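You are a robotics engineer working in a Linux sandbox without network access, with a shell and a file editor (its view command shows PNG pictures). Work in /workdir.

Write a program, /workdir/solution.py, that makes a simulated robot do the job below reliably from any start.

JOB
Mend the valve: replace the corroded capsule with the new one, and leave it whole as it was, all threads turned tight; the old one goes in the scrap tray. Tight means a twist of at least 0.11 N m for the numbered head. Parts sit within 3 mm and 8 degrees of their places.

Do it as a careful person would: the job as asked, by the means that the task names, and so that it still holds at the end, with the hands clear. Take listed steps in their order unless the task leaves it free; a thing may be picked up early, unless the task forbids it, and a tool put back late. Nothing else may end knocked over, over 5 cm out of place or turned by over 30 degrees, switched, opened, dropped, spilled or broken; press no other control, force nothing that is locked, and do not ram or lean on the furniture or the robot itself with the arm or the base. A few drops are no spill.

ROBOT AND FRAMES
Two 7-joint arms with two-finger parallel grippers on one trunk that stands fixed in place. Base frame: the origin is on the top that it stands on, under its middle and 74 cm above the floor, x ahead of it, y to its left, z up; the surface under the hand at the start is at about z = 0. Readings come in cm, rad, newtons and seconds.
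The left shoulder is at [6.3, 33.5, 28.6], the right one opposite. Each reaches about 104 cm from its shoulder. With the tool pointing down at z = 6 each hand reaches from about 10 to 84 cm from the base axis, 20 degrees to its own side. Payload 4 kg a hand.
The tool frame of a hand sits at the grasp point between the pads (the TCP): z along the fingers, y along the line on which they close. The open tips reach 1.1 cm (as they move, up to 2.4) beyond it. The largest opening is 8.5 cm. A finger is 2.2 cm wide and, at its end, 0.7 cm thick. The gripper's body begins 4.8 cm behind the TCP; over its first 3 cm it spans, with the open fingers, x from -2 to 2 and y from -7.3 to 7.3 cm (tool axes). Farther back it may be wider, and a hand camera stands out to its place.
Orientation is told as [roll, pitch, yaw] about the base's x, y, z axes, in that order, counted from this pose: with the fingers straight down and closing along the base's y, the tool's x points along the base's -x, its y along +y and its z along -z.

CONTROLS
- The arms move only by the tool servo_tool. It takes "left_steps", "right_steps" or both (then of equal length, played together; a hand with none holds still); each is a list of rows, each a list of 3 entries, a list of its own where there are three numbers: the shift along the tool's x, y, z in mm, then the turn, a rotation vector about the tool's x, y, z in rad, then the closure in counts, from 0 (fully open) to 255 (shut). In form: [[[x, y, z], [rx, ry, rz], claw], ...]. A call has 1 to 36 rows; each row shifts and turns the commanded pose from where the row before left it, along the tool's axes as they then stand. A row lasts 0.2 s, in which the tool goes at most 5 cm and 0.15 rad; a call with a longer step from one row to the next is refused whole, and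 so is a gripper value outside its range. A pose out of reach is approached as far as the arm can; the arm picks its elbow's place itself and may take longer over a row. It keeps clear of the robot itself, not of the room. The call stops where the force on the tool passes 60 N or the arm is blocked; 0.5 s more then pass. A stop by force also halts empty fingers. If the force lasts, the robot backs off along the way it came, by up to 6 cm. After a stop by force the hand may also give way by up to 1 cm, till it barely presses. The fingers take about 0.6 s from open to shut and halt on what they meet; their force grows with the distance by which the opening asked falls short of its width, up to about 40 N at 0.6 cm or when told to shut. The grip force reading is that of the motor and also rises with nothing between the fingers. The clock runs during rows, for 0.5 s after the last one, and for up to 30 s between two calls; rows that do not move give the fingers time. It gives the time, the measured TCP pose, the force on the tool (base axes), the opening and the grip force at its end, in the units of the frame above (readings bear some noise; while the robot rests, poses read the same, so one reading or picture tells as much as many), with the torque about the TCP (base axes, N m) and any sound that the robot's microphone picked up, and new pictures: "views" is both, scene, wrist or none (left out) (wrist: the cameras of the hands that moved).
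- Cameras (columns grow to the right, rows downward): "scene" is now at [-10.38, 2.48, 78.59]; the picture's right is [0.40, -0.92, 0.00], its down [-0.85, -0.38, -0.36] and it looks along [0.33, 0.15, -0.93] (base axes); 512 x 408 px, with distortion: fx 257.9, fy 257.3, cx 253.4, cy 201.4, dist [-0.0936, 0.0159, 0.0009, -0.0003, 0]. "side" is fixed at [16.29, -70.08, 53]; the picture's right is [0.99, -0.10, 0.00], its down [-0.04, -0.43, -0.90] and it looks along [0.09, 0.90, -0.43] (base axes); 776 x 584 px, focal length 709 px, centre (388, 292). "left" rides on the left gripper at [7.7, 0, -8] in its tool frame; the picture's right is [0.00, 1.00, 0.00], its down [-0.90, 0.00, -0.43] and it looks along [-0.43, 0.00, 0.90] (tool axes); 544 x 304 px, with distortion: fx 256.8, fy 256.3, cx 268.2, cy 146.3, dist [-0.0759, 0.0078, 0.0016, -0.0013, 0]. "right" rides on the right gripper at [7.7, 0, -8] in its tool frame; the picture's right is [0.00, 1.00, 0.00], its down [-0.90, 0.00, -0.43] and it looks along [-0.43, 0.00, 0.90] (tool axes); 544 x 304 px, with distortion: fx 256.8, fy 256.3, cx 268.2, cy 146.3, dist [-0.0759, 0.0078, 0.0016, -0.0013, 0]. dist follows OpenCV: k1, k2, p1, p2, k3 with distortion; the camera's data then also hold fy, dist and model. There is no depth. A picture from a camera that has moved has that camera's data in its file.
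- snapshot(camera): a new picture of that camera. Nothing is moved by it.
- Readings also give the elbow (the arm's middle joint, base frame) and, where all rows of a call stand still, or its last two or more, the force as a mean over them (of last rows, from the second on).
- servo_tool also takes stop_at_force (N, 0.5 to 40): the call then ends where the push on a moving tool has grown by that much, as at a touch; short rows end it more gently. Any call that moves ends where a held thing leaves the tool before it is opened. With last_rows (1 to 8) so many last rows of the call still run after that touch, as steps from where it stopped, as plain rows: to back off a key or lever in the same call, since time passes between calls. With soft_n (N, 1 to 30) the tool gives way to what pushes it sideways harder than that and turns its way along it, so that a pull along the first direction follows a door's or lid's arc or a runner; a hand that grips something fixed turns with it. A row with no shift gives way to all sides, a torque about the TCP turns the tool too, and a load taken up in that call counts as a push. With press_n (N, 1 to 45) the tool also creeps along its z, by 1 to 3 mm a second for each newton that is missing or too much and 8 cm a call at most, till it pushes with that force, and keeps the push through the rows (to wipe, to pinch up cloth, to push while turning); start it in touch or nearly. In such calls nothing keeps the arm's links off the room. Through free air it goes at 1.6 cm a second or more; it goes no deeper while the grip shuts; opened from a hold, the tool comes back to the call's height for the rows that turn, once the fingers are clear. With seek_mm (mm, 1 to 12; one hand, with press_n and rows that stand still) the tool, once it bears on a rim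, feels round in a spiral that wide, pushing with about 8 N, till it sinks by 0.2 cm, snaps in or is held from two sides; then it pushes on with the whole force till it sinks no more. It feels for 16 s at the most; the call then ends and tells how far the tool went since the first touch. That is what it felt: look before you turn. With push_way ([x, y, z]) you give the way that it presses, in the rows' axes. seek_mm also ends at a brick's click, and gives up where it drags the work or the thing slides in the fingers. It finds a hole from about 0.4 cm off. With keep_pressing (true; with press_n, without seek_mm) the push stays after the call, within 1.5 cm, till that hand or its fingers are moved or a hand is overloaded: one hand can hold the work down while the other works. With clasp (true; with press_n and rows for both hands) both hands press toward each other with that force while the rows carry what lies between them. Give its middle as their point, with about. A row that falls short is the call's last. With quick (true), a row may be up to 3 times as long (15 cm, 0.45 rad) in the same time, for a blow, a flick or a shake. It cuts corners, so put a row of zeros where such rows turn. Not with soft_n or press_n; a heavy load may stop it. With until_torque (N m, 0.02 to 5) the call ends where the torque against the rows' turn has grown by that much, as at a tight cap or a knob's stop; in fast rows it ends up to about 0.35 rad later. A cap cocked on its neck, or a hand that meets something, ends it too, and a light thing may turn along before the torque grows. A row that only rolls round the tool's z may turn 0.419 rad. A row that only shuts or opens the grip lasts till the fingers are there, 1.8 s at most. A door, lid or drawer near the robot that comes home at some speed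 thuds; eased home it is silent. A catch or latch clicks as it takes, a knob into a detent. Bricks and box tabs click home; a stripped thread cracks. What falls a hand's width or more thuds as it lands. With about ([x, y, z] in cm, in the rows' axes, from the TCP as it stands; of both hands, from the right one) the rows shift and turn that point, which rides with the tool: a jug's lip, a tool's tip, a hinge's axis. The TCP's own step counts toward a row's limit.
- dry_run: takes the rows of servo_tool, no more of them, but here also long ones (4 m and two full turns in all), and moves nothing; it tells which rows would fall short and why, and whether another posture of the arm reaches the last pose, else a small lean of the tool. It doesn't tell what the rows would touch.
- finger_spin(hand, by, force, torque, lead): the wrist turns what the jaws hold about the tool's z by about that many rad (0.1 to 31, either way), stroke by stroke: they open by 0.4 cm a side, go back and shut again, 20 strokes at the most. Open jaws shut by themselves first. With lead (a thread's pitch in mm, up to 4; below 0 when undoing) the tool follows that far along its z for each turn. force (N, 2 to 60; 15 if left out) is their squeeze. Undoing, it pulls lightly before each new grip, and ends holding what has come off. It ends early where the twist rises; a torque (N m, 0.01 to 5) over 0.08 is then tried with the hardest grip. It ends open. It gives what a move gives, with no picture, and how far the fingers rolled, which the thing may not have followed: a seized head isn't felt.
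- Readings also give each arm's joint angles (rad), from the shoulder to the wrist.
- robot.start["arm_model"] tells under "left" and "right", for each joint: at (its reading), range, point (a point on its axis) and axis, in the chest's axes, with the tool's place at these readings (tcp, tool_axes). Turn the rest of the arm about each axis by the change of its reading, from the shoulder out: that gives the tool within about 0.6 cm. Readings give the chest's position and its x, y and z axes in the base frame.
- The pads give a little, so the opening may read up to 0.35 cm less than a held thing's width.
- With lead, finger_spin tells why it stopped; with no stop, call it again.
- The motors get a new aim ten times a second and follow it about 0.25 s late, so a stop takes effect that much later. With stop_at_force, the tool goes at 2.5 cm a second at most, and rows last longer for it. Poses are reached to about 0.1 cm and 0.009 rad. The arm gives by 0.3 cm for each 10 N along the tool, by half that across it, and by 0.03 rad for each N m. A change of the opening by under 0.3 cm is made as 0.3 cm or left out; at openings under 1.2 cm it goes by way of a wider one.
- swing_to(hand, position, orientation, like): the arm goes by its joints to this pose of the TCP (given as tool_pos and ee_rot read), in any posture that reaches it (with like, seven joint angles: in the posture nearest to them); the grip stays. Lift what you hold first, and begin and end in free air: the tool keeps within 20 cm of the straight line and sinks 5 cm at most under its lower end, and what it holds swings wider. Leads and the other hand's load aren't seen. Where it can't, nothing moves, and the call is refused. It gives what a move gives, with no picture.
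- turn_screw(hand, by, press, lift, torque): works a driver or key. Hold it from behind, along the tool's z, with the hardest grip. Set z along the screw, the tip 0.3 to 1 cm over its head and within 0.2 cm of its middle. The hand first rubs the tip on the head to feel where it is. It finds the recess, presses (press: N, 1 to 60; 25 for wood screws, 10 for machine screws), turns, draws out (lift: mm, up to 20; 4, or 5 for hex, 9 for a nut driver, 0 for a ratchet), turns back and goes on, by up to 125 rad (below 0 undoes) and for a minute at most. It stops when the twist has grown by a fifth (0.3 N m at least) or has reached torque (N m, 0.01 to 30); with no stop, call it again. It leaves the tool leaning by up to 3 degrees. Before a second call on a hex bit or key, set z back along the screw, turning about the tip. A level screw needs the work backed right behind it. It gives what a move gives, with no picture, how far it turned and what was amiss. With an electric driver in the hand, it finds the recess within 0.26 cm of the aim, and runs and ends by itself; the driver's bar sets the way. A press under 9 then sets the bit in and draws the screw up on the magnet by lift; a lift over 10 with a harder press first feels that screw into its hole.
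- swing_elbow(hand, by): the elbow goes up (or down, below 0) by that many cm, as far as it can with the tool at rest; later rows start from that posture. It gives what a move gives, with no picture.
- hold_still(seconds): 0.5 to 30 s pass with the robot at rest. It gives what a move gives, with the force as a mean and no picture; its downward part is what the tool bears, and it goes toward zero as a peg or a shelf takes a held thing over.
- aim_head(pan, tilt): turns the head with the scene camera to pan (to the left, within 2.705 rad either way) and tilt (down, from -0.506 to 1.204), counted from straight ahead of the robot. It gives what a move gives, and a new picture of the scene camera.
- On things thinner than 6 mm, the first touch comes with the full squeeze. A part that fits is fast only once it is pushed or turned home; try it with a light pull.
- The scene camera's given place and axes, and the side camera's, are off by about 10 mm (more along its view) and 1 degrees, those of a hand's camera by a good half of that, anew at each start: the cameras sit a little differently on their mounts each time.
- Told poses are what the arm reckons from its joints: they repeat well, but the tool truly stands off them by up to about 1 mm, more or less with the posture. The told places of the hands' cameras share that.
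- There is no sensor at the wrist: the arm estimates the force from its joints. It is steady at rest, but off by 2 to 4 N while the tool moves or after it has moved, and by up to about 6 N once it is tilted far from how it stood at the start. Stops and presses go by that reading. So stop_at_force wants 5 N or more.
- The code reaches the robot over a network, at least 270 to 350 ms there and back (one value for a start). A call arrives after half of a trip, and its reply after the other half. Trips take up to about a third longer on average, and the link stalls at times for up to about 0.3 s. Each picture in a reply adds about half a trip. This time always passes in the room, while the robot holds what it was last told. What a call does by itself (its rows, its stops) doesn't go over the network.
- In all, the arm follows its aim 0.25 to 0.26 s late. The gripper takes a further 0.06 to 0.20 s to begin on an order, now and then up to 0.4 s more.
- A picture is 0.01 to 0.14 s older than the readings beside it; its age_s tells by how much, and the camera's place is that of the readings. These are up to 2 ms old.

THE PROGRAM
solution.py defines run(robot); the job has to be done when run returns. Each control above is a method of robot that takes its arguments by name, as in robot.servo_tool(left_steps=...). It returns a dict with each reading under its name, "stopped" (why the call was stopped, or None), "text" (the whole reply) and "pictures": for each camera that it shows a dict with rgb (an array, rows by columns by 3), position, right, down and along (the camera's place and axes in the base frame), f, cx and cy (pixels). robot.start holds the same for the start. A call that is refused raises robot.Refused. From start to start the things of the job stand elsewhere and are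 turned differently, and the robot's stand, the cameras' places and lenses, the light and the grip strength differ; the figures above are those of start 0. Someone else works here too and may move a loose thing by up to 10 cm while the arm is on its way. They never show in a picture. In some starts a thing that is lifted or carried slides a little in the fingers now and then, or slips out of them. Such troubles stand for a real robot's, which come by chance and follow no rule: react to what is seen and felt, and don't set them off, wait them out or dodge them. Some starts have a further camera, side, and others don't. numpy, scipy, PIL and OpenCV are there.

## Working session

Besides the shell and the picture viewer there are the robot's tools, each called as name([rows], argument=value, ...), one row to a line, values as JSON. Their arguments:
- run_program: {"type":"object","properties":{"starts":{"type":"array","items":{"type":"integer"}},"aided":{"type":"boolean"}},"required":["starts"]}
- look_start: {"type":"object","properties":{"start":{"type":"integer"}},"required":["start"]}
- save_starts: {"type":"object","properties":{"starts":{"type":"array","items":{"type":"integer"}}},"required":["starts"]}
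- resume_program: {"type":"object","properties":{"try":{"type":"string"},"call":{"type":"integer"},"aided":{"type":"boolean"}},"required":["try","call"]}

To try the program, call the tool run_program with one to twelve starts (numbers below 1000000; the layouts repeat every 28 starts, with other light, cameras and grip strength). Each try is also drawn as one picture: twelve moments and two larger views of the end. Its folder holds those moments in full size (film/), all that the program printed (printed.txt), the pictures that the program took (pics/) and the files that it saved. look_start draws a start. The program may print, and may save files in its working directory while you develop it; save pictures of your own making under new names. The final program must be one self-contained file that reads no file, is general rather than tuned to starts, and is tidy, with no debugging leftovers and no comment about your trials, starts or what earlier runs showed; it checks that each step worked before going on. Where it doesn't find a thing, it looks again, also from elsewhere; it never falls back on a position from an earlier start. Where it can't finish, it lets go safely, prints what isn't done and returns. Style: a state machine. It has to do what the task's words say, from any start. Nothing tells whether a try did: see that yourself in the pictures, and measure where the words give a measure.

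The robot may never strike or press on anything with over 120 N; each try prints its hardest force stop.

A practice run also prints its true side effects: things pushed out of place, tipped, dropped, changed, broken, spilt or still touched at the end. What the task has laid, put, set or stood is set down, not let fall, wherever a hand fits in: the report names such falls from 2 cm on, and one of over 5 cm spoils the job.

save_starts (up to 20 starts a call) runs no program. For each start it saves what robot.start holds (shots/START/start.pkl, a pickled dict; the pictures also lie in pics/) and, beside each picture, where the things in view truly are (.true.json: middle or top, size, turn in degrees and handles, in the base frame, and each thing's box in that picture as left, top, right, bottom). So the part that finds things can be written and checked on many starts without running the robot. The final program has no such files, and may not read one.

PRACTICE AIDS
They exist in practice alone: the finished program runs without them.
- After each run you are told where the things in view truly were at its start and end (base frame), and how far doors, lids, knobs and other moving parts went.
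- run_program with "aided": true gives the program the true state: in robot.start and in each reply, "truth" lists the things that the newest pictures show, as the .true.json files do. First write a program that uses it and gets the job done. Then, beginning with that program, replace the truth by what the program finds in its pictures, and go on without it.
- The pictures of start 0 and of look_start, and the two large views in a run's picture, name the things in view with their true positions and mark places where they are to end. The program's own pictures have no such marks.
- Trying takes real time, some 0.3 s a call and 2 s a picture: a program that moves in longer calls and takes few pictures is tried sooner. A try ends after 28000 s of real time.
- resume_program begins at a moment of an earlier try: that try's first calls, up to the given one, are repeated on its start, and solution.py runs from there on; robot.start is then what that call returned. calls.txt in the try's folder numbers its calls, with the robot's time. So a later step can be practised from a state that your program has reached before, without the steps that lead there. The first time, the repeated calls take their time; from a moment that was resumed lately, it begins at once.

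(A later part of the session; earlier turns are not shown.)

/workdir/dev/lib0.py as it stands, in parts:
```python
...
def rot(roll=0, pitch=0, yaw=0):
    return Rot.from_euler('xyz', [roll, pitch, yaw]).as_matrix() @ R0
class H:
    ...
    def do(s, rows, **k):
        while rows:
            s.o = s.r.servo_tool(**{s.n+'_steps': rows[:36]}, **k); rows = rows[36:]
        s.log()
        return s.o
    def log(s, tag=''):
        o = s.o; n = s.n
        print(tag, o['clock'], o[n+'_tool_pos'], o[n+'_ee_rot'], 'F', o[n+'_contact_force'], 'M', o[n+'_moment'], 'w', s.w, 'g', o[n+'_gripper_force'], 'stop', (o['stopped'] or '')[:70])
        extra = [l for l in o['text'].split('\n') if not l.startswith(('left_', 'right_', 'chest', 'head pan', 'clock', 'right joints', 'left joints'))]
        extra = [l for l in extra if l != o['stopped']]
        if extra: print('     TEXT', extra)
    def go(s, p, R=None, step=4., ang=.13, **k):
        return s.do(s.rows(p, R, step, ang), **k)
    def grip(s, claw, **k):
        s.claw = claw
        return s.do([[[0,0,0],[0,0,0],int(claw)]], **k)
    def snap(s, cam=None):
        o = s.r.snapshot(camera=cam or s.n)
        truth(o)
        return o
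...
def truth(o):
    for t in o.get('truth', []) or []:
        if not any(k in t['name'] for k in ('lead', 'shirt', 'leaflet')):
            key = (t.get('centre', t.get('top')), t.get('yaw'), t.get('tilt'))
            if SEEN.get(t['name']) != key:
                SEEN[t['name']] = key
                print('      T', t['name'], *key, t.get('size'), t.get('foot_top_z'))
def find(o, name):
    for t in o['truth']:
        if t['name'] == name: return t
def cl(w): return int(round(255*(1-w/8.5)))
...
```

View /workdir/v/a.png

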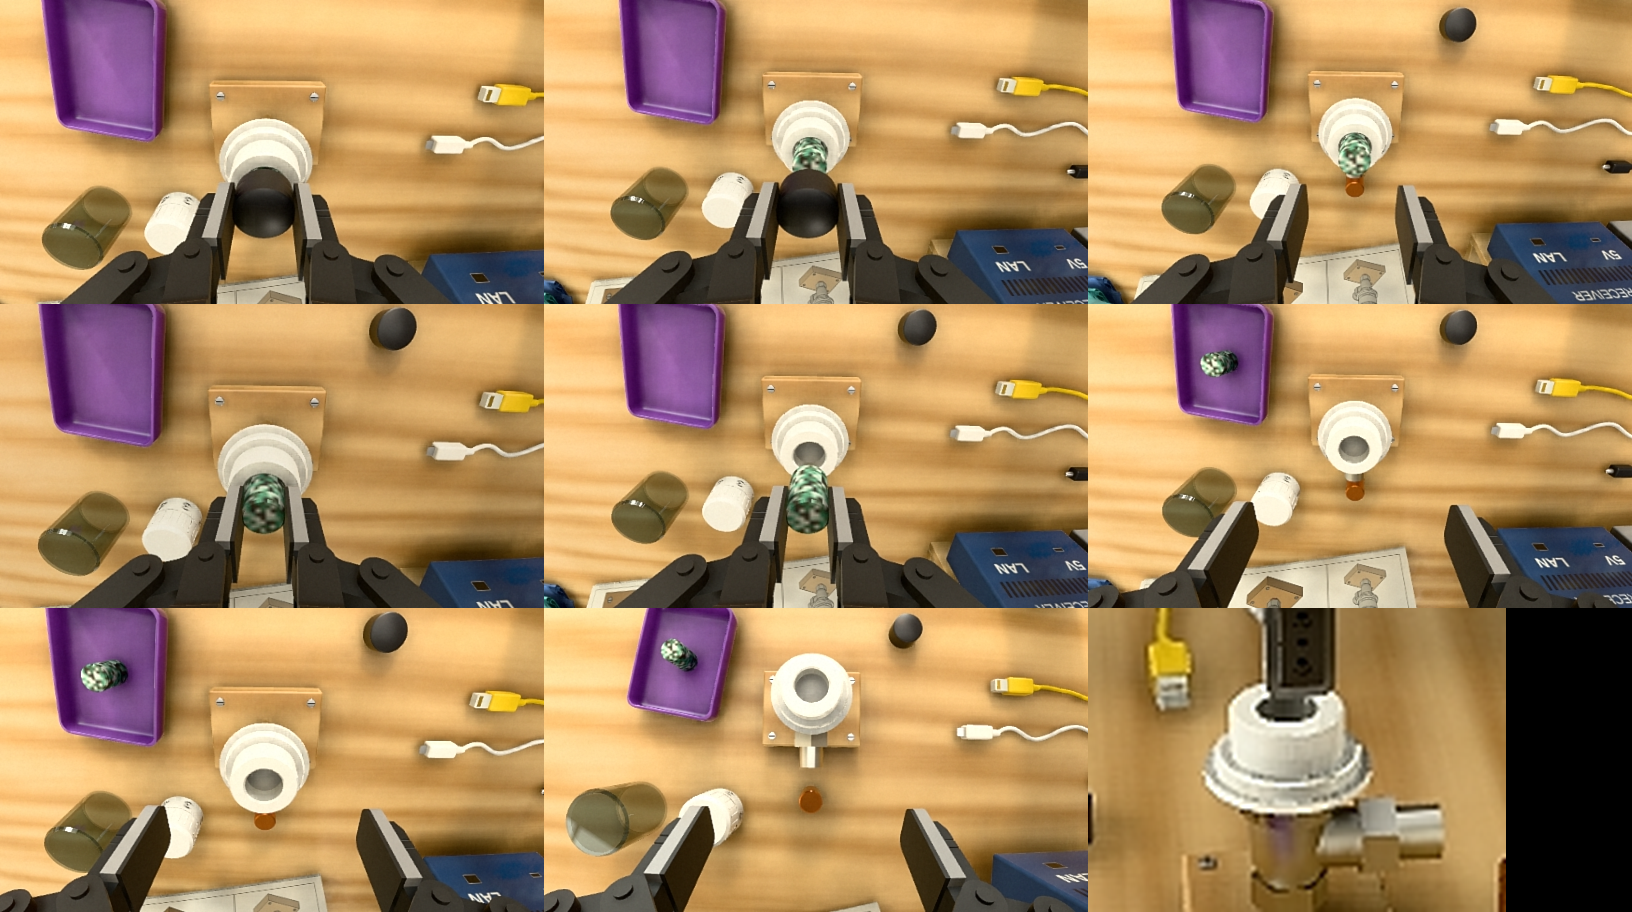

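```bash
cd /workdir; cat > dev/e5.py <<'EOF'
def run(robot):
    h = H(robot, 'right')
    R = rot(0,0,0)
    h.go([31.3,9,19], R)
    h.grip(cl(3.4))
    h.go([31.3,9,19], rot(0,0,0))
    h.go([31.3,9,4.3], R, step=2)
    h.grip(cl(1.7))
    h.go([31.3,9,17], R)
    h.go([23,9,17], R)
    h.go([23,9,15.3], R, views='wrist'); truth(h.o)
    h.go([23,9,12.5], R, step=.1, stop_at_force=6, views='wrist'); truth(h.o)
    h.grip(cl(3.4))
    h.go([23,9,18], R, views='wrist'); truth(h.o)
    h.grip(cl(4.2))
    h.go([15,18,18], R)
    h.go([15,18,2.75], R, step=2)
    h.grip(cl(2.5))
    h.go([15,18,18], R)
    h.go([23,9,18], R)
    h.go([23,9,15.3], R, views='wrist'); truth(h.o)
    h.go([23,9,12.5], R, step=.1, stop_at_force=6, views='wrist'); truth(h.o)
    h.grip(cl(4.2))
    h.go([23,9,20], R, views='wrist'); truth(h.o)
    h.grip(cl(6.3))
    h.go([33.1,0,20], rot(0,0,np.pi/2))
    h.go([33.1,0,3.5], step=2)
    h.grip(cl(4.4))
    h.go([33.1,0,20])
    h.go([23,9,20], rot(0,0,np.pi/2))
    h.go([23,9,16.5], views='wrist'); truth(h.o)
    h.go([23,9,12], step=.1, stop_at_force=6, views='wrist'); truth(h.o)
    print(h.o['text'])
EOF
cat dev/lib0.py dev/e5.py > solution.py; tail -3 runs/007_start0/calls.txt
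```

```text
59 221.2 s servo_tool
60 221.8 s snapshot
61 223.6 s servo_tool
```

resume_program(try="runs/007_start0", call=61, aided=true)

```text
start 0: the program ran to its end; ended at 290 s after 30 calls; force stops 0; side effects: rv dial is still touched; picture: runs/008_start0/film.png
truly, at the start (base frame, cm): capsule middle [31.3, 9.0, 1.6], turned -56.0 degrees; numbered head middle [23.0, 9.0, 10.9], turned -90.0 degrees; tamper guard middle [23.0, 9.0, 10.8], turned -90.0 degrees; scrap top [18.2, -3.4, 0.4], turned -100.0 degrees; leaflet middle [56.0, -2.5, 13.3], turned -77.0 degrees; black lead plug middle [29.6, 41.4, 0.7], turned 180.0 degrees; white lead middle [24.6, 37.0, 0.3]; white lead plug middle [24.8, 48.5, 0.7], turned 0.0 degrees; white lead plug middle [24.8, 25.6, 0.7], turned -180.0 degrees; scrap tray middle [18.2, -3.4, 1.1], turned -100.0 degrees; grey lead plug middle [24.8, 57.3, 0.7], turned 180.0 degrees; yellow lead plug middle [20.0, 29.7, 0.7], turned 180.0 degrees
truly, at the end (base frame, cm): capsule middle [23.1, 9.0, 10.4], turned -55.0 degrees; pressure cup middle [23.1, 9.0, 11.6], turned -84.0 degrees; numbered head middle [23.0, 9.0, 11.8], turned -151.0 degrees; tamper guard middle [33.0, -8.3, 3.0], turned -85.0 degrees; corroded capsule middle [18.1, -3.3, 2.0], turned -90.0 degrees; scrap top [18.2, -3.4, 0.4], turned -100.0 degrees; scrap tray middle [18.2, -3.4, 1.1], turned -100.0 degrees; white lead plug middle [24.8, 25.6, 0.7], turned -180.0 degrees; yellow lead plug middle [20.0, 29.7, 0.7], turned 180.0 degrees; white lead middle [24.6, 37.0, 0.3]; leaflet middle [56.0, -2.5, 13.3], turned -77.0 degrees; black lead plug middle [29.6, 41.4, 0.7], turned 180.0 degrees; white lead plug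 middle [24.8, 48.5, 0.7], turned 0.0 degrees; grey lead plug middle [24.8, 57.3, 0.7], turned 180.0 degrees
d by as mu
      T capsule [23.1, 9.0, 10.4] -56.0 0 [2.0, 2.0, 3.2] [8.8, 12.0]
      T pressure cup [23.1, 9.0, 11.6] -84.0 0 [2.8, 2.8, 1.7] [10.7, 12.4]
 264.4 [23.05, 9.05, 13.51] [-0.004, -0.004, 0.0] F [-0.7, 0.2, 0.9] M [0.19, 0.03, -0.09] w 4.26 g 0.2 stop 
 265.7 [22.95, 8.94, 20.04] [0.007, 0.0, 0.0] F [0.2, -0.8, 0.1] M [0.23, 0.11, -0.11] w 4.26 g 0.1 stop 
      T capsule [23.1, 9.0, 10.4] -55.0 0 [2.0, 2.0, 3.2] [8.8, 12.0]
 267.3 [22.96, 8.9, 20.0] [0.003, 0.0, 0.0] F [0.4, -0.5, -0.1] M [0.18, 0.16, -0.1] w 6.35 g 0.0 stop 
 270.7 [33.13, 0.03, 19.95] [0.009, -0.002, 1.573] F [-0.8, 0.3, 0.4] M [0.09, -0.06, -0.08] w 6.35 g 0.0 stop 
 273.4 [33.16, 0.0, 3.45] [0.009, 0.0, 1.569] F [-0.2, 1.3, 0.3] M [-0.07, 0.04, -0.06] w 6.35 g 0.0 stop 
 274.8 [33.16, 0.0, 3.45] [0.007, -0.002, 1.569] F [-0.1, 1.1, 0.3] M [-0.05, 0.03, -0.05] w 4.67 g 18.6 stop 
 276.9 [33.02, 0.06, 20.08] [0.007, -0.002, 1.569] F [0.2, -0.4, -0.7] M [0.09, 0.19, -0.21] w 4.67 g 18.4 stop 
 278.5 [22.93, 8.93, 19.84] [-0.002, 0.002, 1.569] F [-0.6, 0.7, -1.7] M [0.03, 0.0, -0.06] w 4.67 g 19.1 stop 
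 279.6 [23.03, 8.97, 16.54] [0.0, 0.0, 1.571] F [0.0, 1.2, 0.2] M [0.04, 0.15, -0.04] w 4.67 g 18.4 stop 
      T numbered head [23.0, 9.0, 15.2] -151.0 0 [4.7, 4.7, 4.2] [13.1, 17.3]
 289.9 [23.0, 9.0, 13.21] [0.0, 0.0, 1.569] F [0.3, 1.3, 1.5] M [-0.13, 0.16, 0.09] w 4.67 g 17.9 stop stopped in row 4 (right hand): the force on the tool changed by as muc
      T numbered head [23.0, 9.0, 11.8] -151.0 0 [4.7, 4.7, 4.2] [9.7, 13.9]
clock: 289.9
left_tool_pos: [47.93, 40.48, 32.83]
left_ee_rot: [0.002, -0.002, -0.002]
left_contact_force: [0.5, -1.2, -0.2]
left_moment: [0.13, 0.07, -0.03]
left_gripper_width: 8.51
left_gripper_force: 0.2
left_joint angles: [0.565, 0.405, 1.114, 1.487, -0.363, 1.473, -2.588]
left_elbow: [20.89, 24.59, 66.99]
right_tool_pos: [23.0, 9.0, 13.21]
right_ee_rot: [0.0, 0.0, 1.569]
right_contact_force: [0.3, 1.3, 1.5]
right_moment: [-0.13, 0.16, 0.09]
right_gripper_width: 4.67
right_gripper_force: 17.9
right_joint angles: [0.487, 0.969, -1.309, 1.719, 0.984, 1.272, 2.677]
right_elbow: [36.8, -17.8, 52.9]
right joints allow a turn about the tool's z of: [6.283, -0.524]
chest position: [0.0, -0.0, 28.59]
chest axes: [[1.0, 0.0, 0.0], [0.0, 1.0, 0.0], [0.0, 0.0, 1.0]]
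head pan, tilt: [0.415, 1.201]
stopped in row 4 (right hand): the force on the tool changed by as much as was asked; the commanded pose now lies on the row's line, as far along as the tool got
```

```bash
cd /workdir; grep -n "stop stopped" runs/008_start0/printed.txt | cut -c1-120; tail -1 runs/008_start0/calls.txt; cat > dev/e6.py <<'EOF'
def run(robot):
    h = H(robot, 'right'); h.claw = cl(4.4)
    for i in range(4):
        h.o = robot.finger_spin(hand='right', by=25, force=20, lead=3, torque=0.2); h.log()
        h.snap()
        if h.o['stopped']: break
    print(h.o['text'].split('\n')[-4:])
EOF
cat dev/lib0.py dev/e6.py > solution.py
```

```text
16: 243.5 [22.98, 8.96, 13.05] [-0.003, -0.004, 0.0] F [0.9, 0.6, 0.0] M [0.05, 0.33, 0.13] w 1.98 g 19.3 stop stopped i
29: 263.0 [23.05, 9.03, 13.53] [0.005, 0.0, 0.0] F [-0.4, -0.1, 1.0] M [0.19, 0.13, -0.05] w 2.81 g 19.2 stop stopped in
43: 289.9 [23.0, 9.0, 13.21] [0.0, 0.0, 1.569] F [0.3, 1.3, 1.5] M [-0.13, 0.16, 0.09] w 4.67 g 17.9 stop stopped in row
91 289.9 s servo_tool
```

resume_program(try="runs/008_start0", call=91, aided=true)

```text
start 0: the program ran to its end; ended at 373 s after 4 calls; force stops 0; side effects: none; picture: runs/009_start0/film.png
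truly, at the start (base frame, cm): capsule middle [31.3, 9.0, 1.6], turned -56.0 degrees; numbered head middle [23.0, 9.0, 10.9], turned -90.0 degrees; tamper guard middle [23.0, 9.0, 10.8], turned -90.0 degrees; scrap top [18.2, -3.4, 0.4], turned -100.0 degrees; leaflet middle [56.0, -2.5, 13.3], turned -77.0 degrees; black lead plug middle [29.6, 41.4, 0.7], turned 180.0 degrees; white lead middle [24.6, 37.0, 0.3]; white lead plug middle [24.8, 48.5, 0.7], turned 0.0 degrees; white lead plug middle [24.8, 25.6, 0.7], turned -180.0 degrees; scrap tray middle [18.2, -3.4, 1.1], turned -100.0 degrees; grey lead plug middle [24.8, 57.3, 0.7], turned 180.0 degrees; yellow lead plug middle [20.0, 29.7, 0.7], turned 180.0 degrees
truly, at the end (base frame, cm): capsule middle [23.1, 9.0, 10.4], turned -55.0 degrees; pressure cup middle [23.1, 9.0, 11.6], turned -84.0 degrees; numbered head middle [23.0, 9.0, 10.9], turned -150.0 degrees; tamper guard middle [33.0, -8.3, 3.0], turned -85.0 degrees; corroded capsule middle [18.1, -3.3, 2.0], turned -90.0 degrees; scrap top [18.2, -3.4, 0.4], turned -100.0 degrees; scrap tray middle [18.2, -3.4, 1.1], turned -100.0 degrees; white lead plug middle [24.8, 25.6, 0.7], turned -180.0 degrees; yellow lead plug middle [20.0, 29.7, 0.7], turned 180.0 degrees; white lead middle [24.6, 37.0, 0.3]; leaflet middle [56.0, -2.5, 13.3], turned -77.0 degrees; black lead plug middle [29.6, 41.4, 0.7], turned 180.0 degrees; white lead plug middle [24.8, 48.5, 0.7], turned 0.0 degrees
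 356.8 [22.96, 9.03, 12.42] [0.006, -0.011, 2.438] F [-0.1, 1.2, 0.6] M [-0.06, -0.02, 0.0] w 6.95 g 0.1 stop 
     TEXT ['fingers rolled: 17.977', 'strokes: 6']
      T capsule [23.1, 9.0, 10.4] -55.0 0 [2.0, 2.0, 3.2] [8.8, 12.0]
      T pressure cup [23.1, 9.0, 11.6] -84.0 0 [2.8, 2.8, 1.7] [10.7, 12.4]
      T numbered head [23.0, 9.0, 11.0] -101.0 0 [4.7, 4.7, 4.2] [8.9, 13.1]
      T tamper guard [33.0, -8.3, 3.0] -85.0 0 [5.6, 5.6, 6.0] [0.0, 6.0]
      T corroded capsule [18.1, -3.3, 2.0] -90.0 0 [2.0, 2.0, 3.2] [0.4, 3.6]
      T scrap [18.2, -3.4, 0.4] -100.0 None [7.9, 10.4] None
      T scrap tray [18.2, -3.4, 1.1] -100.0 0 [8.5, 11.0, 2.2] [0.0, 2.2]
 372.1 [22.96, 9.01, 12.39] [-0.002, -0.009, 2.618] F [-1.0, 0.7, -0.8] M [0.06, -0.07, -0.06] w 6.95 g 0.0 stop the twist at the wrist rose to the torque asked for
     TEXT ['fingers rolled: 0.541', 'strokes: 2', 'stopped: the twist at the wrist rose to the torque asked for']
      T numbered head [23.0, 9.0, 10.9] -150.0 0 [4.7, 4.7, 4.2] [8.8, 13.0]
['head pan, tilt: [0.415, 1.201]', 'fingers rolled: 0.541', 'strokes: 2', 'stopped: the twist at the wrist rose to the torque asked for']
```

```bash
cd /workdir; tail -4 runs/009_start0/calls.txt; cat > dev/e7.py <<'EOF'
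def run(robot):
    h = H(robot, 'right'); h.claw = cl(6.9)
    h.log = lambda tag='': None
    h.go([23,9,12.3], rot(0,0,2.6))
    h.grip(255)
    def st(a, n=1):
        h.do([[[0,0,0],[0,0,a/n],255]]*n+[[[0,0,0],[0,0,0],255]]*3, views='wrist')
        o = h.o
        t = find(o,'numbered head')
        print(round(np.degrees(o['right_ee_rot'][2]),1), 'Mz', o['right_moment'][2], 'Fz', o['right_contact_force'][2], 'head', t['yaw'], t['foot_top_z'][0], [l for l in o['text'].split('\n') if 'heard' in l], o['stopped'])
    for i in range(3): st(.2, 2)
    for i in range(28): st(.04)
    for i in range(6): st(-.04)
EOF
cat dev/lib0.py dev/e7.py > solution.py
```

```text
92 356.8 s finger_spin
93 357.1 s snapshot
94 372.1 s finger_spin
95 372.4 s snapshot
```

resume_program(try="runs/009_start0", call=92, aided=true)

```text
start 0: the program ran to its end; ended at 428 s after 39 calls; force stops 0; side effects: rv dial is still touched; picture: runs/010_start0/film.png
truly, at the start (base frame, cm): capsule middle [31.3, 9.0, 1.6], turned -56.0 degrees; numbered head middle [23.0, 9.0, 10.9], turned -90.0 degrees; tamper guard middle [23.0, 9.0, 10.8], turned -90.0 degrees; scrap top [18.2, -3.4, 0.4], turned -100.0 degrees; leaflet middle [56.0, -2.5, 13.3], turned -77.0 degrees; black lead plug middle [29.6, 41.4, 0.7], turned 180.0 degrees; white lead middle [24.6, 37.0, 0.3]; white lead plug middle [24.8, 48.5, 0.7], turned 0.0 degrees; white lead plug middle [24.8, 25.6, 0.7], turned -180.0 degrees; scrap tray middle [18.2, -3.4, 1.1], turned -100.0 degrees; grey lead plug middle [24.8, 57.3, 0.7], turned 180.0 degrees; yellow lead plug middle [20.0, 29.7, 0.7], turned 180.0 degrees
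truly, at the end (base frame, cm): numbered head middle [23.0, 9.0, 11.0], turned -139.0 degrees; tamper guard middle [33.0, -8.3, 3.0], turned -85.0 degrees; corroded capsule middle [18.1, -3.3, 2.0], turned -90.0 degrees; scrap top [18.2, -3.4, 0.4], turned -100.0 degrees; scrap tray middle [18.2, -3.4, 1.1], turned -100.0 degrees; white lead plug middle [24.8, 25.6, 0.7], turned -180.0 degrees; yellow lead plug middle [20.0, 29.7, 0.7], turned 180.0 degrees; white lead middle [24.6, 37.0, 0.3]; leaflet middle [56.0, -2.5, 13.3], turned -77.0 degrees; black lead plug middle [29.6, 41.4, 0.7], turned 180.0 degrees; white lead plug middle [24.8, 48.5, 0.7], turned 0.0 degrees
137.6 Mz -0.16 Fz -1.4 head -113.0 8.9 [] None
126.2 Mz 0.05 Fz -0.5 head -124.0 8.9 [] None
115.1 Mz -0.07 Fz 0.1 head -135.0 8.9 [] None
112.8 Mz 0.12 Fz 0.4 head -138.0 8.9 [] None
110.5 Mz 0.02 Fz 0.3 head -140.0 8.9 [] None
108.2 Mz 0.0 Fz 0.7 head -142.0 8.9 [] None
105.9 Mz 0.13 Fz 0.4 head -145.0 8.8 [] None
103.7 Mz 0.13 Fz -0.5 head -147.0 8.8 [] None
101.4 Mz 0.08 Fz -0.8 head -149.0 8.8 [] None
99.1 Mz 0.11 Fz -0.9 head -151.0 8.8 [] None
98.3 Mz 1.01 Fz -1.7 head -152.0 8.8 [] None
96.0 Mz 0.77 Fz -1.4 head -152.0 8.8 [] None
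93.3 Mz 0.84 Fz -1.5 head -152.0 8.8 [] None
90.9 Mz 0.72 Fz -0.5 head -152.0 8.8 [] None
88.7 Mz 0.69 Fz -0.6 head -152.0 8.8 [] None
86.3 Mz 0.54 Fz 0.7 head -152.0 8.8 [] None
83.7 Mz 0.46 Fz 0.4 head -152.0 8.8 [] None
81.5 Mz 0.35 Fz 0.2 head -152.0 8.8 [] None
79.1 Mz 0.38 Fz -0.2 head -152.0 8.8 [] None
76.5 Mz 0.2 Fz 0.2 head -152.0 8.8 [] None
75.0 Mz 0.7 Fz -0.1 head -152.0 8.8 [] None
72.7 Mz 0.86 Fz 1.4 head -152.0 8.8 [] None
71.5 Mz 1.24 Fz 1.2 head -152.0 8.8 [] None
68.6 Mz 1.05 Fz 0.1 head -152.0 8.8 [] None
66.2 Mz 0.86 Fz 0.0 head -152.0 8.8 [] None
63.7 Mz 0.82 Fz 0.9 head -152.0 8.8 [] None
61.2 Mz 0.73 Fz 0.4 head -152.0 8.8 [] None
58.9 Mz 0.68 Fz -1.0 head -152.0 8.8 [] None
56.5 Mz 0.66 Fz -0.4 head -152.0 8.8 [] None
53.9 Mz 0.6 Fz -0.7 head -152.0 8.8 [] None
51.4 Mz 0.42 Fz -0.9 head -152.0 8.8 [] None
52.6 Mz -0.21 Fz -1.2 head -150.0 8.8 [] None
54.8 Mz -0.2 Fz -0.6 head -148.0 8.8 [] None
57.0 Mz -0.25 Fz -0.8 head -146.0 8.8 [] None
59.7 Mz -0.21 Fz 0.3 head -143.0 8.9 [] None
61.8 Mz -0.19 Fz -0.4 head -141.0 8.9 [] None
64.1 Mz -0.18 Fz 0.0 head -139.0 8.9 [] None
```

```bash
cd /workdir; cat > dev/e8.py <<'EOF'
def run(robot):
    h = H(robot, 'right'); h.claw = cl(6.9)
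    h.log = lambda tag='': None
    def show(tag):
        o = h.o
        t = find(o,'numbered head') if 'right' in o['pictures'] else {'yaw':''}
        print(tag, round(np.degrees(o['right_ee_rot'][2]),1), 'Mz', o['right_moment'][2], t['yaw'], [l for l in o['text'].split('\n') if 'heard' in l] or '', (o['stopped'] or '')[:60], end=' | ')
    def st(a, n=1, **k):
        h.do([[[0,0,0],[0,0,a/n],h.claw]]*n+[[[0,0,0],[0,0,0],h.claw]]*3, **k); show('')
    def back():
        print('\nBACK')
        for i in range(9): st(-.005)
        st(-.005, views='wrist')
        print()
    h.grip(255, views='wrist'); show('grip')
    back()
    for tq in (.3, .6):
        st(-.2, 2)
        st(.5, 30, until_torque=tq, views='wrist')
        h.o = robot.hold_still(seconds=.5); show('hold')
        h.grip(cl(6), views='wrist'); show('open')
        h.grip(255, views='wrist'); show('grip')
        back()
EOF
cat dev/lib0.py dev/e8.py > solution.py
```

```text
(no output)
```

resume_program(try="runs/009_start0", call=94, aided=true)

```text
start 0: the program ran to its end; ended at 449 s after 41 calls; force stops 0; side effects: rv dial is still touched; picture: runs/011_start0/film.png
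truly, at the start (base frame, cm): capsule middle [31.3, 9.0, 1.6], turned -56.0 degrees; numbered head middle [23.0, 9.0, 10.9], turned -90.0 degrees; tamper guard middle [23.0, 9.0, 10.8], turned -90.0 degrees; scrap top [18.2, -3.4, 0.4], turned -100.0 degrees; leaflet middle [56.0, -2.5, 13.3], turned -77.0 degrees; black lead plug middle [29.6, 41.4, 0.7], turned 180.0 degrees; white lead middle [24.6, 37.0, 0.3]; white lead plug middle [24.8, 48.5, 0.7], turned 0.0 degrees; white lead plug middle [24.8, 25.6, 0.7], turned -180.0 degrees; scrap tray middle [18.2, -3.4, 1.1], turned -100.0 degrees; grey lead plug middle [24.8, 57.3, 0.7], turned 180.0 degrees; yellow lead plug middle [20.0, 29.7, 0.7], turned 180.0 degrees
truly, at the end (base frame, cm): numbered head middle [23.0, 9.0, 10.9], turned -149.0 degrees; tamper guard middle [33.0, -8.3, 3.0], turned -85.0 degrees; corroded capsule middle [18.1, -3.3, 2.0], turned -90.0 degrees; scrap top [18.2, -3.4, 0.4], turned -100.0 degrees; scrap tray middle [18.2, -3.4, 1.1], turned -100.0 degrees; white lead plug middle [24.8, 25.6, 0.7], turned -180.0 degrees; yellow lead plug middle [20.0, 29.7, 0.7], turned 180.0 degrees; white lead middle [24.6, 37.0, 0.3]; leaflet middle [56.0, -2.5, 13.3], turned -77.0 degrees; black lead plug middle [29.6, 41.4, 0.7], turned 180.0 degrees; white lead plug middle [24.8, 48.5, 0.7], turned 0.0 degrees
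grip 150.0 Mz -0.04 -150.0   | 
BACK
 150.0 Mz -0.05    |  150.2 Mz -0.23    |  150.3 Mz -0.24    |  150.6 Mz -0.24    |  150.9 Mz -0.24    |  151.3 Mz -0.24    |  151.4 Mz -0.24    |  151.8 Mz -0.24    |  152.1 Mz -0.24    |  152.3 Mz -0.24 -148.0   | 
 164.2 Mz -0.15    |  156.7 Mz 0.03 -144.0  stopped in row 9 (right hand): the torque grew by the amount | hold 156.7 Mz 0.03    | open 156.7 Mz 0.06 -144.0   | grip 156.7 Mz 0.06 -144.0   | 
BACK
 156.9 Mz -0.12    |  156.9 Mz -0.11    |  157.3 Mz -0.11    |  157.5 Mz -0.1    |  157.8 Mz -0.09    |  158.0 Mz -0.08    |  158.4 Mz -0.09    |  158.6 Mz -0.11    |  159.0 Mz -0.1    |  159.2 Mz -0.11 -141.0   | 
 170.9 Mz 0.05    |  148.4 Mz -0.14 -151.0  stopped in row 27 (right hand): the torque grew by the amoun | hold 148.4 Mz -0.19    | open 148.4 Mz -0.07 -151.0   | grip 148.4 Mz -0.07 -151.0   | 
BACK
 148.6 Mz -0.25    |  148.6 Mz -0.25    |  149.0 Mz -0.26    |  149.1 Mz -0.25    |  149.5 Mz -0.25    |  149.8 Mz -0.26    |  150.1 Mz -0.26    |  150.3 Mz -0.27    |  150.6 Mz -0.25    |  150.9 Mz -0.26 -149.0   |
```

```bash
cd /workdir; python3 - <<'EOF'
s=open('dev/e8.py').read()
i=s.index("    h.grip(255, views='wrist'); show('grip')\n    back()\n    for")
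s=s[:i]+'''    h.grip(255, views='wrist'); show('grip')
    for rep in range(2):
        print('\\nFWD')
        for i in range(30):
            st(.008)
            if h.o['right_moment'][2] > (.9, .5)[rep]: break
        h.o = robot.hold_still(seconds=2); show('hold')
        h.grip(cl(6), views='wrist'); show('open')
        h.grip(255, views='wrist'); show('grip')
        back()
'''
open('dev/e9.py','w').write(s)
EOF
cat dev/lib0.py dev/e9.py > solution.py
```

```text
(no output)
```

resume_program(try="runs/009_start0", call=94, aided=true)

```text
start 0: the program ran to its end; ended at 490 s after 69 calls; force stops 0; side effects: rv dial is still touched; picture: runs/012_start0/film.png
truly, at the start (base frame, cm): capsule middle [31.3, 9.0, 1.6], turned -56.0 degrees; numbered head middle [23.0, 9.0, 10.9], turned -90.0 degrees; tamper guard middle [23.0, 9.0, 10.8], turned -90.0 degrees; scrap top [18.2, -3.4, 0.4], turned -100.0 degrees; leaflet middle [56.0, -2.5, 13.3], turned -77.0 degrees; black lead plug middle [29.6, 41.4, 0.7], turned 180.0 degrees; white lead middle [24.6, 37.0, 0.3]; white lead plug middle [24.8, 48.5, 0.7], turned 0.0 degrees; white lead plug middle [24.8, 25.6, 0.7], turned -180.0 degrees; scrap tray middle [18.2, -3.4, 1.1], turned -100.0 degrees; grey lead plug middle [24.8, 57.3, 0.7], turned 180.0 degrees; yellow lead plug middle [20.0, 29.7, 0.7], turned 180.0 degrees
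truly, at the end (base frame, cm): numbered head middle [23.0, 9.0, 10.9], turned -149.0 degrees; tamper guard middle [33.0, -8.3, 3.0], turned -85.0 degrees; corroded capsule middle [18.1, -3.3, 2.0], turned -90.0 degrees; scrap top [18.2, -3.4, 0.4], turned -100.0 degrees; scrap tray middle [18.2, -3.4, 1.1], turned -100.0 degrees; white lead plug middle [24.8, 25.6, 0.7], turned -180.0 degrees; yellow lead plug middle [20.0, 29.7, 0.7], turned 180.0 degrees; white lead middle [24.6, 37.0, 0.3]; leaflet middle [56.0, -2.5, 13.3], turned -77.0 degrees; black lead plug middle [29.6, 41.4, 0.7], turned 180.0 degrees; white lead plug middle [24.8, 48.5, 0.7], turned 0.0 degrees
grip 150.0 Mz -0.04 -150.0   | 
FWD
 149.8 Mz 0.13    |  149.4 Mz 0.14    |  148.7 Mz 0.12    |  148.6 Mz 0.15    |  148.6 Mz 0.52    |  148.3 Mz 0.67    |  148.0 Mz 0.66    |  147.5 Mz 0.57    |  147.0 Mz 0.55    |  146.6 Mz 0.52    |  145.9 Mz 0.63    |  145.5 Mz 0.65    |  145.0 Mz 0.61    |  144.5 Mz 0.54    |  144.0 Mz 0.5    |  143.4 Mz 0.47    |  142.8 Mz 0.44    |  142.8 Mz 0.42    |  142.1 Mz 0.42    |  141.5 Mz 0.45    |  141.2 Mz 0.43    |  140.3 Mz 0.28    |  140.0 Mz 0.28    |  139.6 Mz 0.38    |  139.3 Mz 0.39    |  138.8 Mz 0.35    |  138.1 Mz 0.16    |  137.4 Mz 0.22    |  137.2 Mz 0.11    |  136.6 Mz 0.2    | hold 136.6 Mz 0.13    | open 136.0 Mz 0.01 -152.0   | grip 136.0 Mz -0.01 -152.0   | 
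BACK
 136.2 Mz -0.21    |  136.2 Mz -0.21    |  136.5 Mz -0.19    |  136.8 Mz -0.21    |  137.0 Mz -0.19    |  137.3 Mz -0.2    |  137.6 Mz -0.21    |  137.9 Mz -0.21    |  138.2 Mz -0.2    |  138.6 Mz -0.2 -149.0   | 

FWD
 138.5 Mz -0.04    |  138.2 Mz 0.15    |  138.0 Mz 0.19    |  137.7 Mz 0.19    |  137.0 Mz 0.18    |  136.8 Mz 0.17    |  136.0 Mz 0.1    |  135.8 Mz 0.12    |  135.1 Mz 0.05    |  135.0 Mz 0.11    |  134.9 Mz 0.34    |  134.8 Mz 0.64    | hold 134.6 Mz 0.5    | open 133.6 Mz -0.06 -152.0   | grip 133.5 Mz -0.05 -152.0   | 
BACK
 133.5 Mz -0.04    |  133.7 Mz -0.2    |  134.0 Mz -0.21    |  134.2 Mz -0.22    |  134.6 Mz -0.25    |  134.6 Mz -0.26    |  135.2 Mz -0.24    |  135.2 Mz -0.23    |  135.9 Mz -0.21    |  135.9 Mz -0.22 -149.0   |
```

```bash
cd /workdir; cat > dev/e10.py <<'EOF'
def run(robot):
    h = H(robot, 'right')
    h.go([24,-18,28], rot(0,0,0))
    first = True
    for p in ([5.1,-7.3], [6.8,-7.7], [3.4,-15.9], [8.2,-9.6], [0,-10], [10,0], [13,0], [8,8]):
        out = []
        for yaw in range(-180, 180, 30):
            R = rot(0,0,np.radians(yaw))
            R0_ = h.R
            rv = Rot.from_matrix(R0_.T@R).as_rotvec()
            top = np.array([p[0],p[1],20.])
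            rows = [[list(R0_.T@(top-h.p)*10), list(rv), 0], [[0,0,157.],[0,0,0],0]]
            rows = json.loads(json.dumps(rows))
            try:
                o = robot.dry_run(right_steps=rows)
            except robot.Refused as e:
                print('refused', e); continue
            if first: print({k:v for k,v in o.items() if k!='pictures'}); first=False
            print(p, yaw, o['text'][:260].replace('\n',' / '))
EOF
cat dev/lib0.py dev/e10.py > solution.py
```

```text
(no output)
```

run_program(starts=[23])

```text
start 23: the program ran to its end; ended at 34 s after 97 calls; force stops 0; side effects: none; picture: runs/013_start23/film.png
truly, at the start (base frame, cm): capsule middle [5.1, -7.3, 1.6], turned 136.0 degrees; numbered head middle [23.0, -1.0, 10.9], turned -90.0 degrees; tamper guard middle [23.0, -1.0, 10.8], turned -90.0 degrees; scrap top [21.5, -16.0, 0.4], turned -120.0 degrees; leaflet middle [59.2, -9.1, 13.3], turned -93.0 degrees; scrap tray middle [21.5, -16.0, 1.1], turned -120.0 degrees
truly, at the end (base frame, cm): capsule middle [5.1, -7.3, 1.6], turned 136.0 degrees; numbered head middle [23.0, -1.0, 10.9], turned -90.0 degrees; tamper guard middle [23.0, -1.0, 10.8], turned -90.0 degrees; scrap top [21.5, -16.0, 0.4], turned -120.0 degrees; scrap tray middle [21.5, -16.0, 1.1], turned -120.0 degrees; leaflet middle [59.2, -9.1, 13.3], turned -93.0 degrees; white lead plug middle [24.8, 15.6, 0.7], turned -180.0 degrees
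does with the tool turned by [-0.262, 0.454, 0.0] rad about the base axes)
[10, 0] -30 every row is in reach
[10, 0] 0 right hand would fall short: row 2 (row 2: the arm would meet the robot's body; short by 1.0 cm and 0.0 rad; no clear posture reaches the last pose from here; it does with the tool turned by [-0.262, 0.0, 0.0] rad about the base axes)
[10, 0] 30 every row is in reach
[10, 0] 60 right hand would fall short: row 2 (row 2: the arm would meet the robot's body; short by 0.4 cm and 0.0 rad; another posture of the arm reaches the last pose)
[10, 0] 90 right hand would fall short: row 2 (row 2: the arm would meet the robot's body; short by 1.6 cm and 0.0 rad; no clear posture reaches the last pose from here; it does with the tool turned by [0.0, 0.524, 0.0] rad about the base axes)
[10, 0] 120 right hand would fall short: row 1, 2 (row 1: joint 1 at its end (1 is at the shoulder); short by 7.3 cm and 0.628 rad; no clear posture reaches the last pose from here; it does with the tool turned by [-0.506, 0.14, 0.0] rad about the base axes)
[10, 0] 150 right hand would fall short: row 1, 2 (row 1: joint 1, 7 at its end (1 is at the shoulder); short by 7.8 cm and 0.838 rad; another posture of the arm reaches the last pose)
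[13, 0] -180 right hand would fall short: row 1, 2 (row 1: joint 1, 7 at its end (1 is at the shoulder); short by 8.6 cm and 1.187 rad; another posture of the arm reaches the last pose)
[13, 0] -150 every row is in reach
[13, 0] -120 every row is in reach
[13, 0] -90 every row is in reach
[13, 0] -60 every row is in reach
[13, 0] -30 every row is in reach
[13, 0] 0 every row is in reach
[13, 0] 30 every row is in reach
[13, 0] 60 every row is in reach
[13, 0] 90 every row is in reach
[13, 0] 120 every row is in reach
[13, 0] 150 right hand would fall short: row 1, 2 (row 1: joint 1, 7 at its end (1 is at the shoulder); short by 7.2 cm and 0.838 rad; another posture of the arm reaches the last pose)
[8, 8] -180 right hand would fall short: row 1, 2 (row 1: joint 1, 7 at its end (1 is at the shoulder); short by 15.2 cm and 1.501 rad; another posture of the arm reaches the last pose)
[8, 8] -150 every row is in reach
[8, 8] -120 every row is in reach
[8, 8] -90 every row is in reach
[8, 8] -60 every row is in reach
[8, 8] -30 every row is in reach
[8, 8] 0 every row is in reach
[8, 8] 30 every row is in reach
[8, 8] 60 every row is in reach
[8, 8] 90 every row is in reach
[8, 8] 120 every row is in reach
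[8, 8] 150 every row is in reach
```

```bash
cd /workdir; sed -n 2,3p runs/013_start23/printed.txt | cut -c1-600; python3 - <<'EOF'
import re
cur=None
for l in open('runs/013_start23/printed.txt').read().split('\n')[2:]:
    m=re.match(r'(\[.*?\]) (-?\d+) (.*)',l)
    if not m: continue
    if m[1]!=cur: print('\n',m[1],end=': '); cur=m[1]
    t=m[3]
    if 'every row' in t: s='OK'
    else:
        s=('body' if 'body' in t else 'joint' if 'joint' in t else '?')+re.search(r'short by ([\d.]+)',t)[1]+('(alt)' if 'another posture' in t else '')
    print(m[2],s,end=', ')
EOF
python3 - <<'EOF'
from PIL import Image
W=Image.new('RGB',(1500,600))
W.paste(Image.open('/workdir/shots/4/pics/000_side.png').crop((0,300,250,550)).resize((500,500),Image.LANCZOS),(0,0))
W.paste(Image.open('/workdir/shots/5/pics/000_side.png').crop((400,330,650,580)).resize((500,500),Image.LANCZOS),(500,0))
W.paste(Image.open('/workdir/shots/23/pics/000_scene.png').crop((190,200,310,320)).resize((500,500),Image.LANCZOS),(1000,0))
W.crop((0,0,1500,500)).save('/workdir/v/a.png')
EOF
```

```text
{'stopped': None, 'text': 'right hand would fall short: row 1, 2 (row 1: joint 1, 7 at its end (1 is at the shoulder); short by 7.3 cm and 0.977 rad; no clear posture reaches the last pose from here)', 'right hand would fall short': 'row 1, 2 (row 1: joint 1, 7 at its end (1 is at the shoulder); short by 7.3 cm and 0.977 rad; no clear posture reaches the last pose from here)'}
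[5.1, -7.3] -180 right hand would fall short: row 1, 2 (row 1: joint 1, 7 at its end (1 is at the shoulder); short by 7.3 cm and 0.977 rad; no clear posture reaches the last pose from here)

 [5.1, -7.3]: -180 joint7.3, -150 body5.3, -120 body1.7, -90 OK, -60 body5.4, -30 body10.8, 0 body1.7, 30 body5.3, 60 body1.7, 90 OK, 120 joint2.5(alt), 150 joint5.0(alt), 
 [6.8, -7.7]: -180 joint6.6(alt), -150 body2.2, -120 body1.6, -90 OK, -60 OK, -30 body2.2, 0 OK, 30 body2.2, 60 body1.6, 90 joint15.3(alt), 120 joint2.0(alt), 150 joint4.5(alt), 
 [3.4, -15.9]: -180 joint5.1, -150 joint9.6, -120 joint9.6, -90 joint9.5, -60 joint9.5, -30 joint9.5, 0 joint8.9, 30 joint8.9, 60 joint10.6, 90 joint10.7, 120 joint11.4, 150 joint2.0, 
 [8.2, -9.6]: -180 joint5.6(alt), -150 OK, -120 OK, -90 OK, -60 OK, -30 OK, 0 OK, 30 OK, 60 OK, 90 joint13.2(alt), 120 joint0.8(alt), 150 joint3.4(alt), 
 [0, -10]: -180 joint7.7, -150 body1.5, -120 OK, -90 body7.6, -60 body0.5(alt), -30 body1.5, 0 body1.7, 30 body1.5, 60 OK, 90 OK, 120 joint1.3(alt), 150 joint4.9, 
 [10, 0]: -180 joint9.3(alt), -150 OK, -120 body0.4(alt), -90 body1.6, -60 body1.2, -30 OK, 0 body1.0, 30 OK, 60 body0.4(alt), 90 body1.6, 120 joint7.3, 150 joint7.8(alt), 
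 [13, 0]: -180 joint8.6(alt), -150 OK, -120 OK, -90 OK, -60 OK, -30 OK, 0 OK, 30 OK, 60 OK, 90 OK, 120 OK, 150 joint7.2(alt), 
 [8, 8]: -180 joint15.2(alt), -150 OK, -120 OK, -90 OK, -60 OK, -30 OK, 0 OK, 30 OK, 60 OK, 90 OK, 120 OK, 150 OK, 
```

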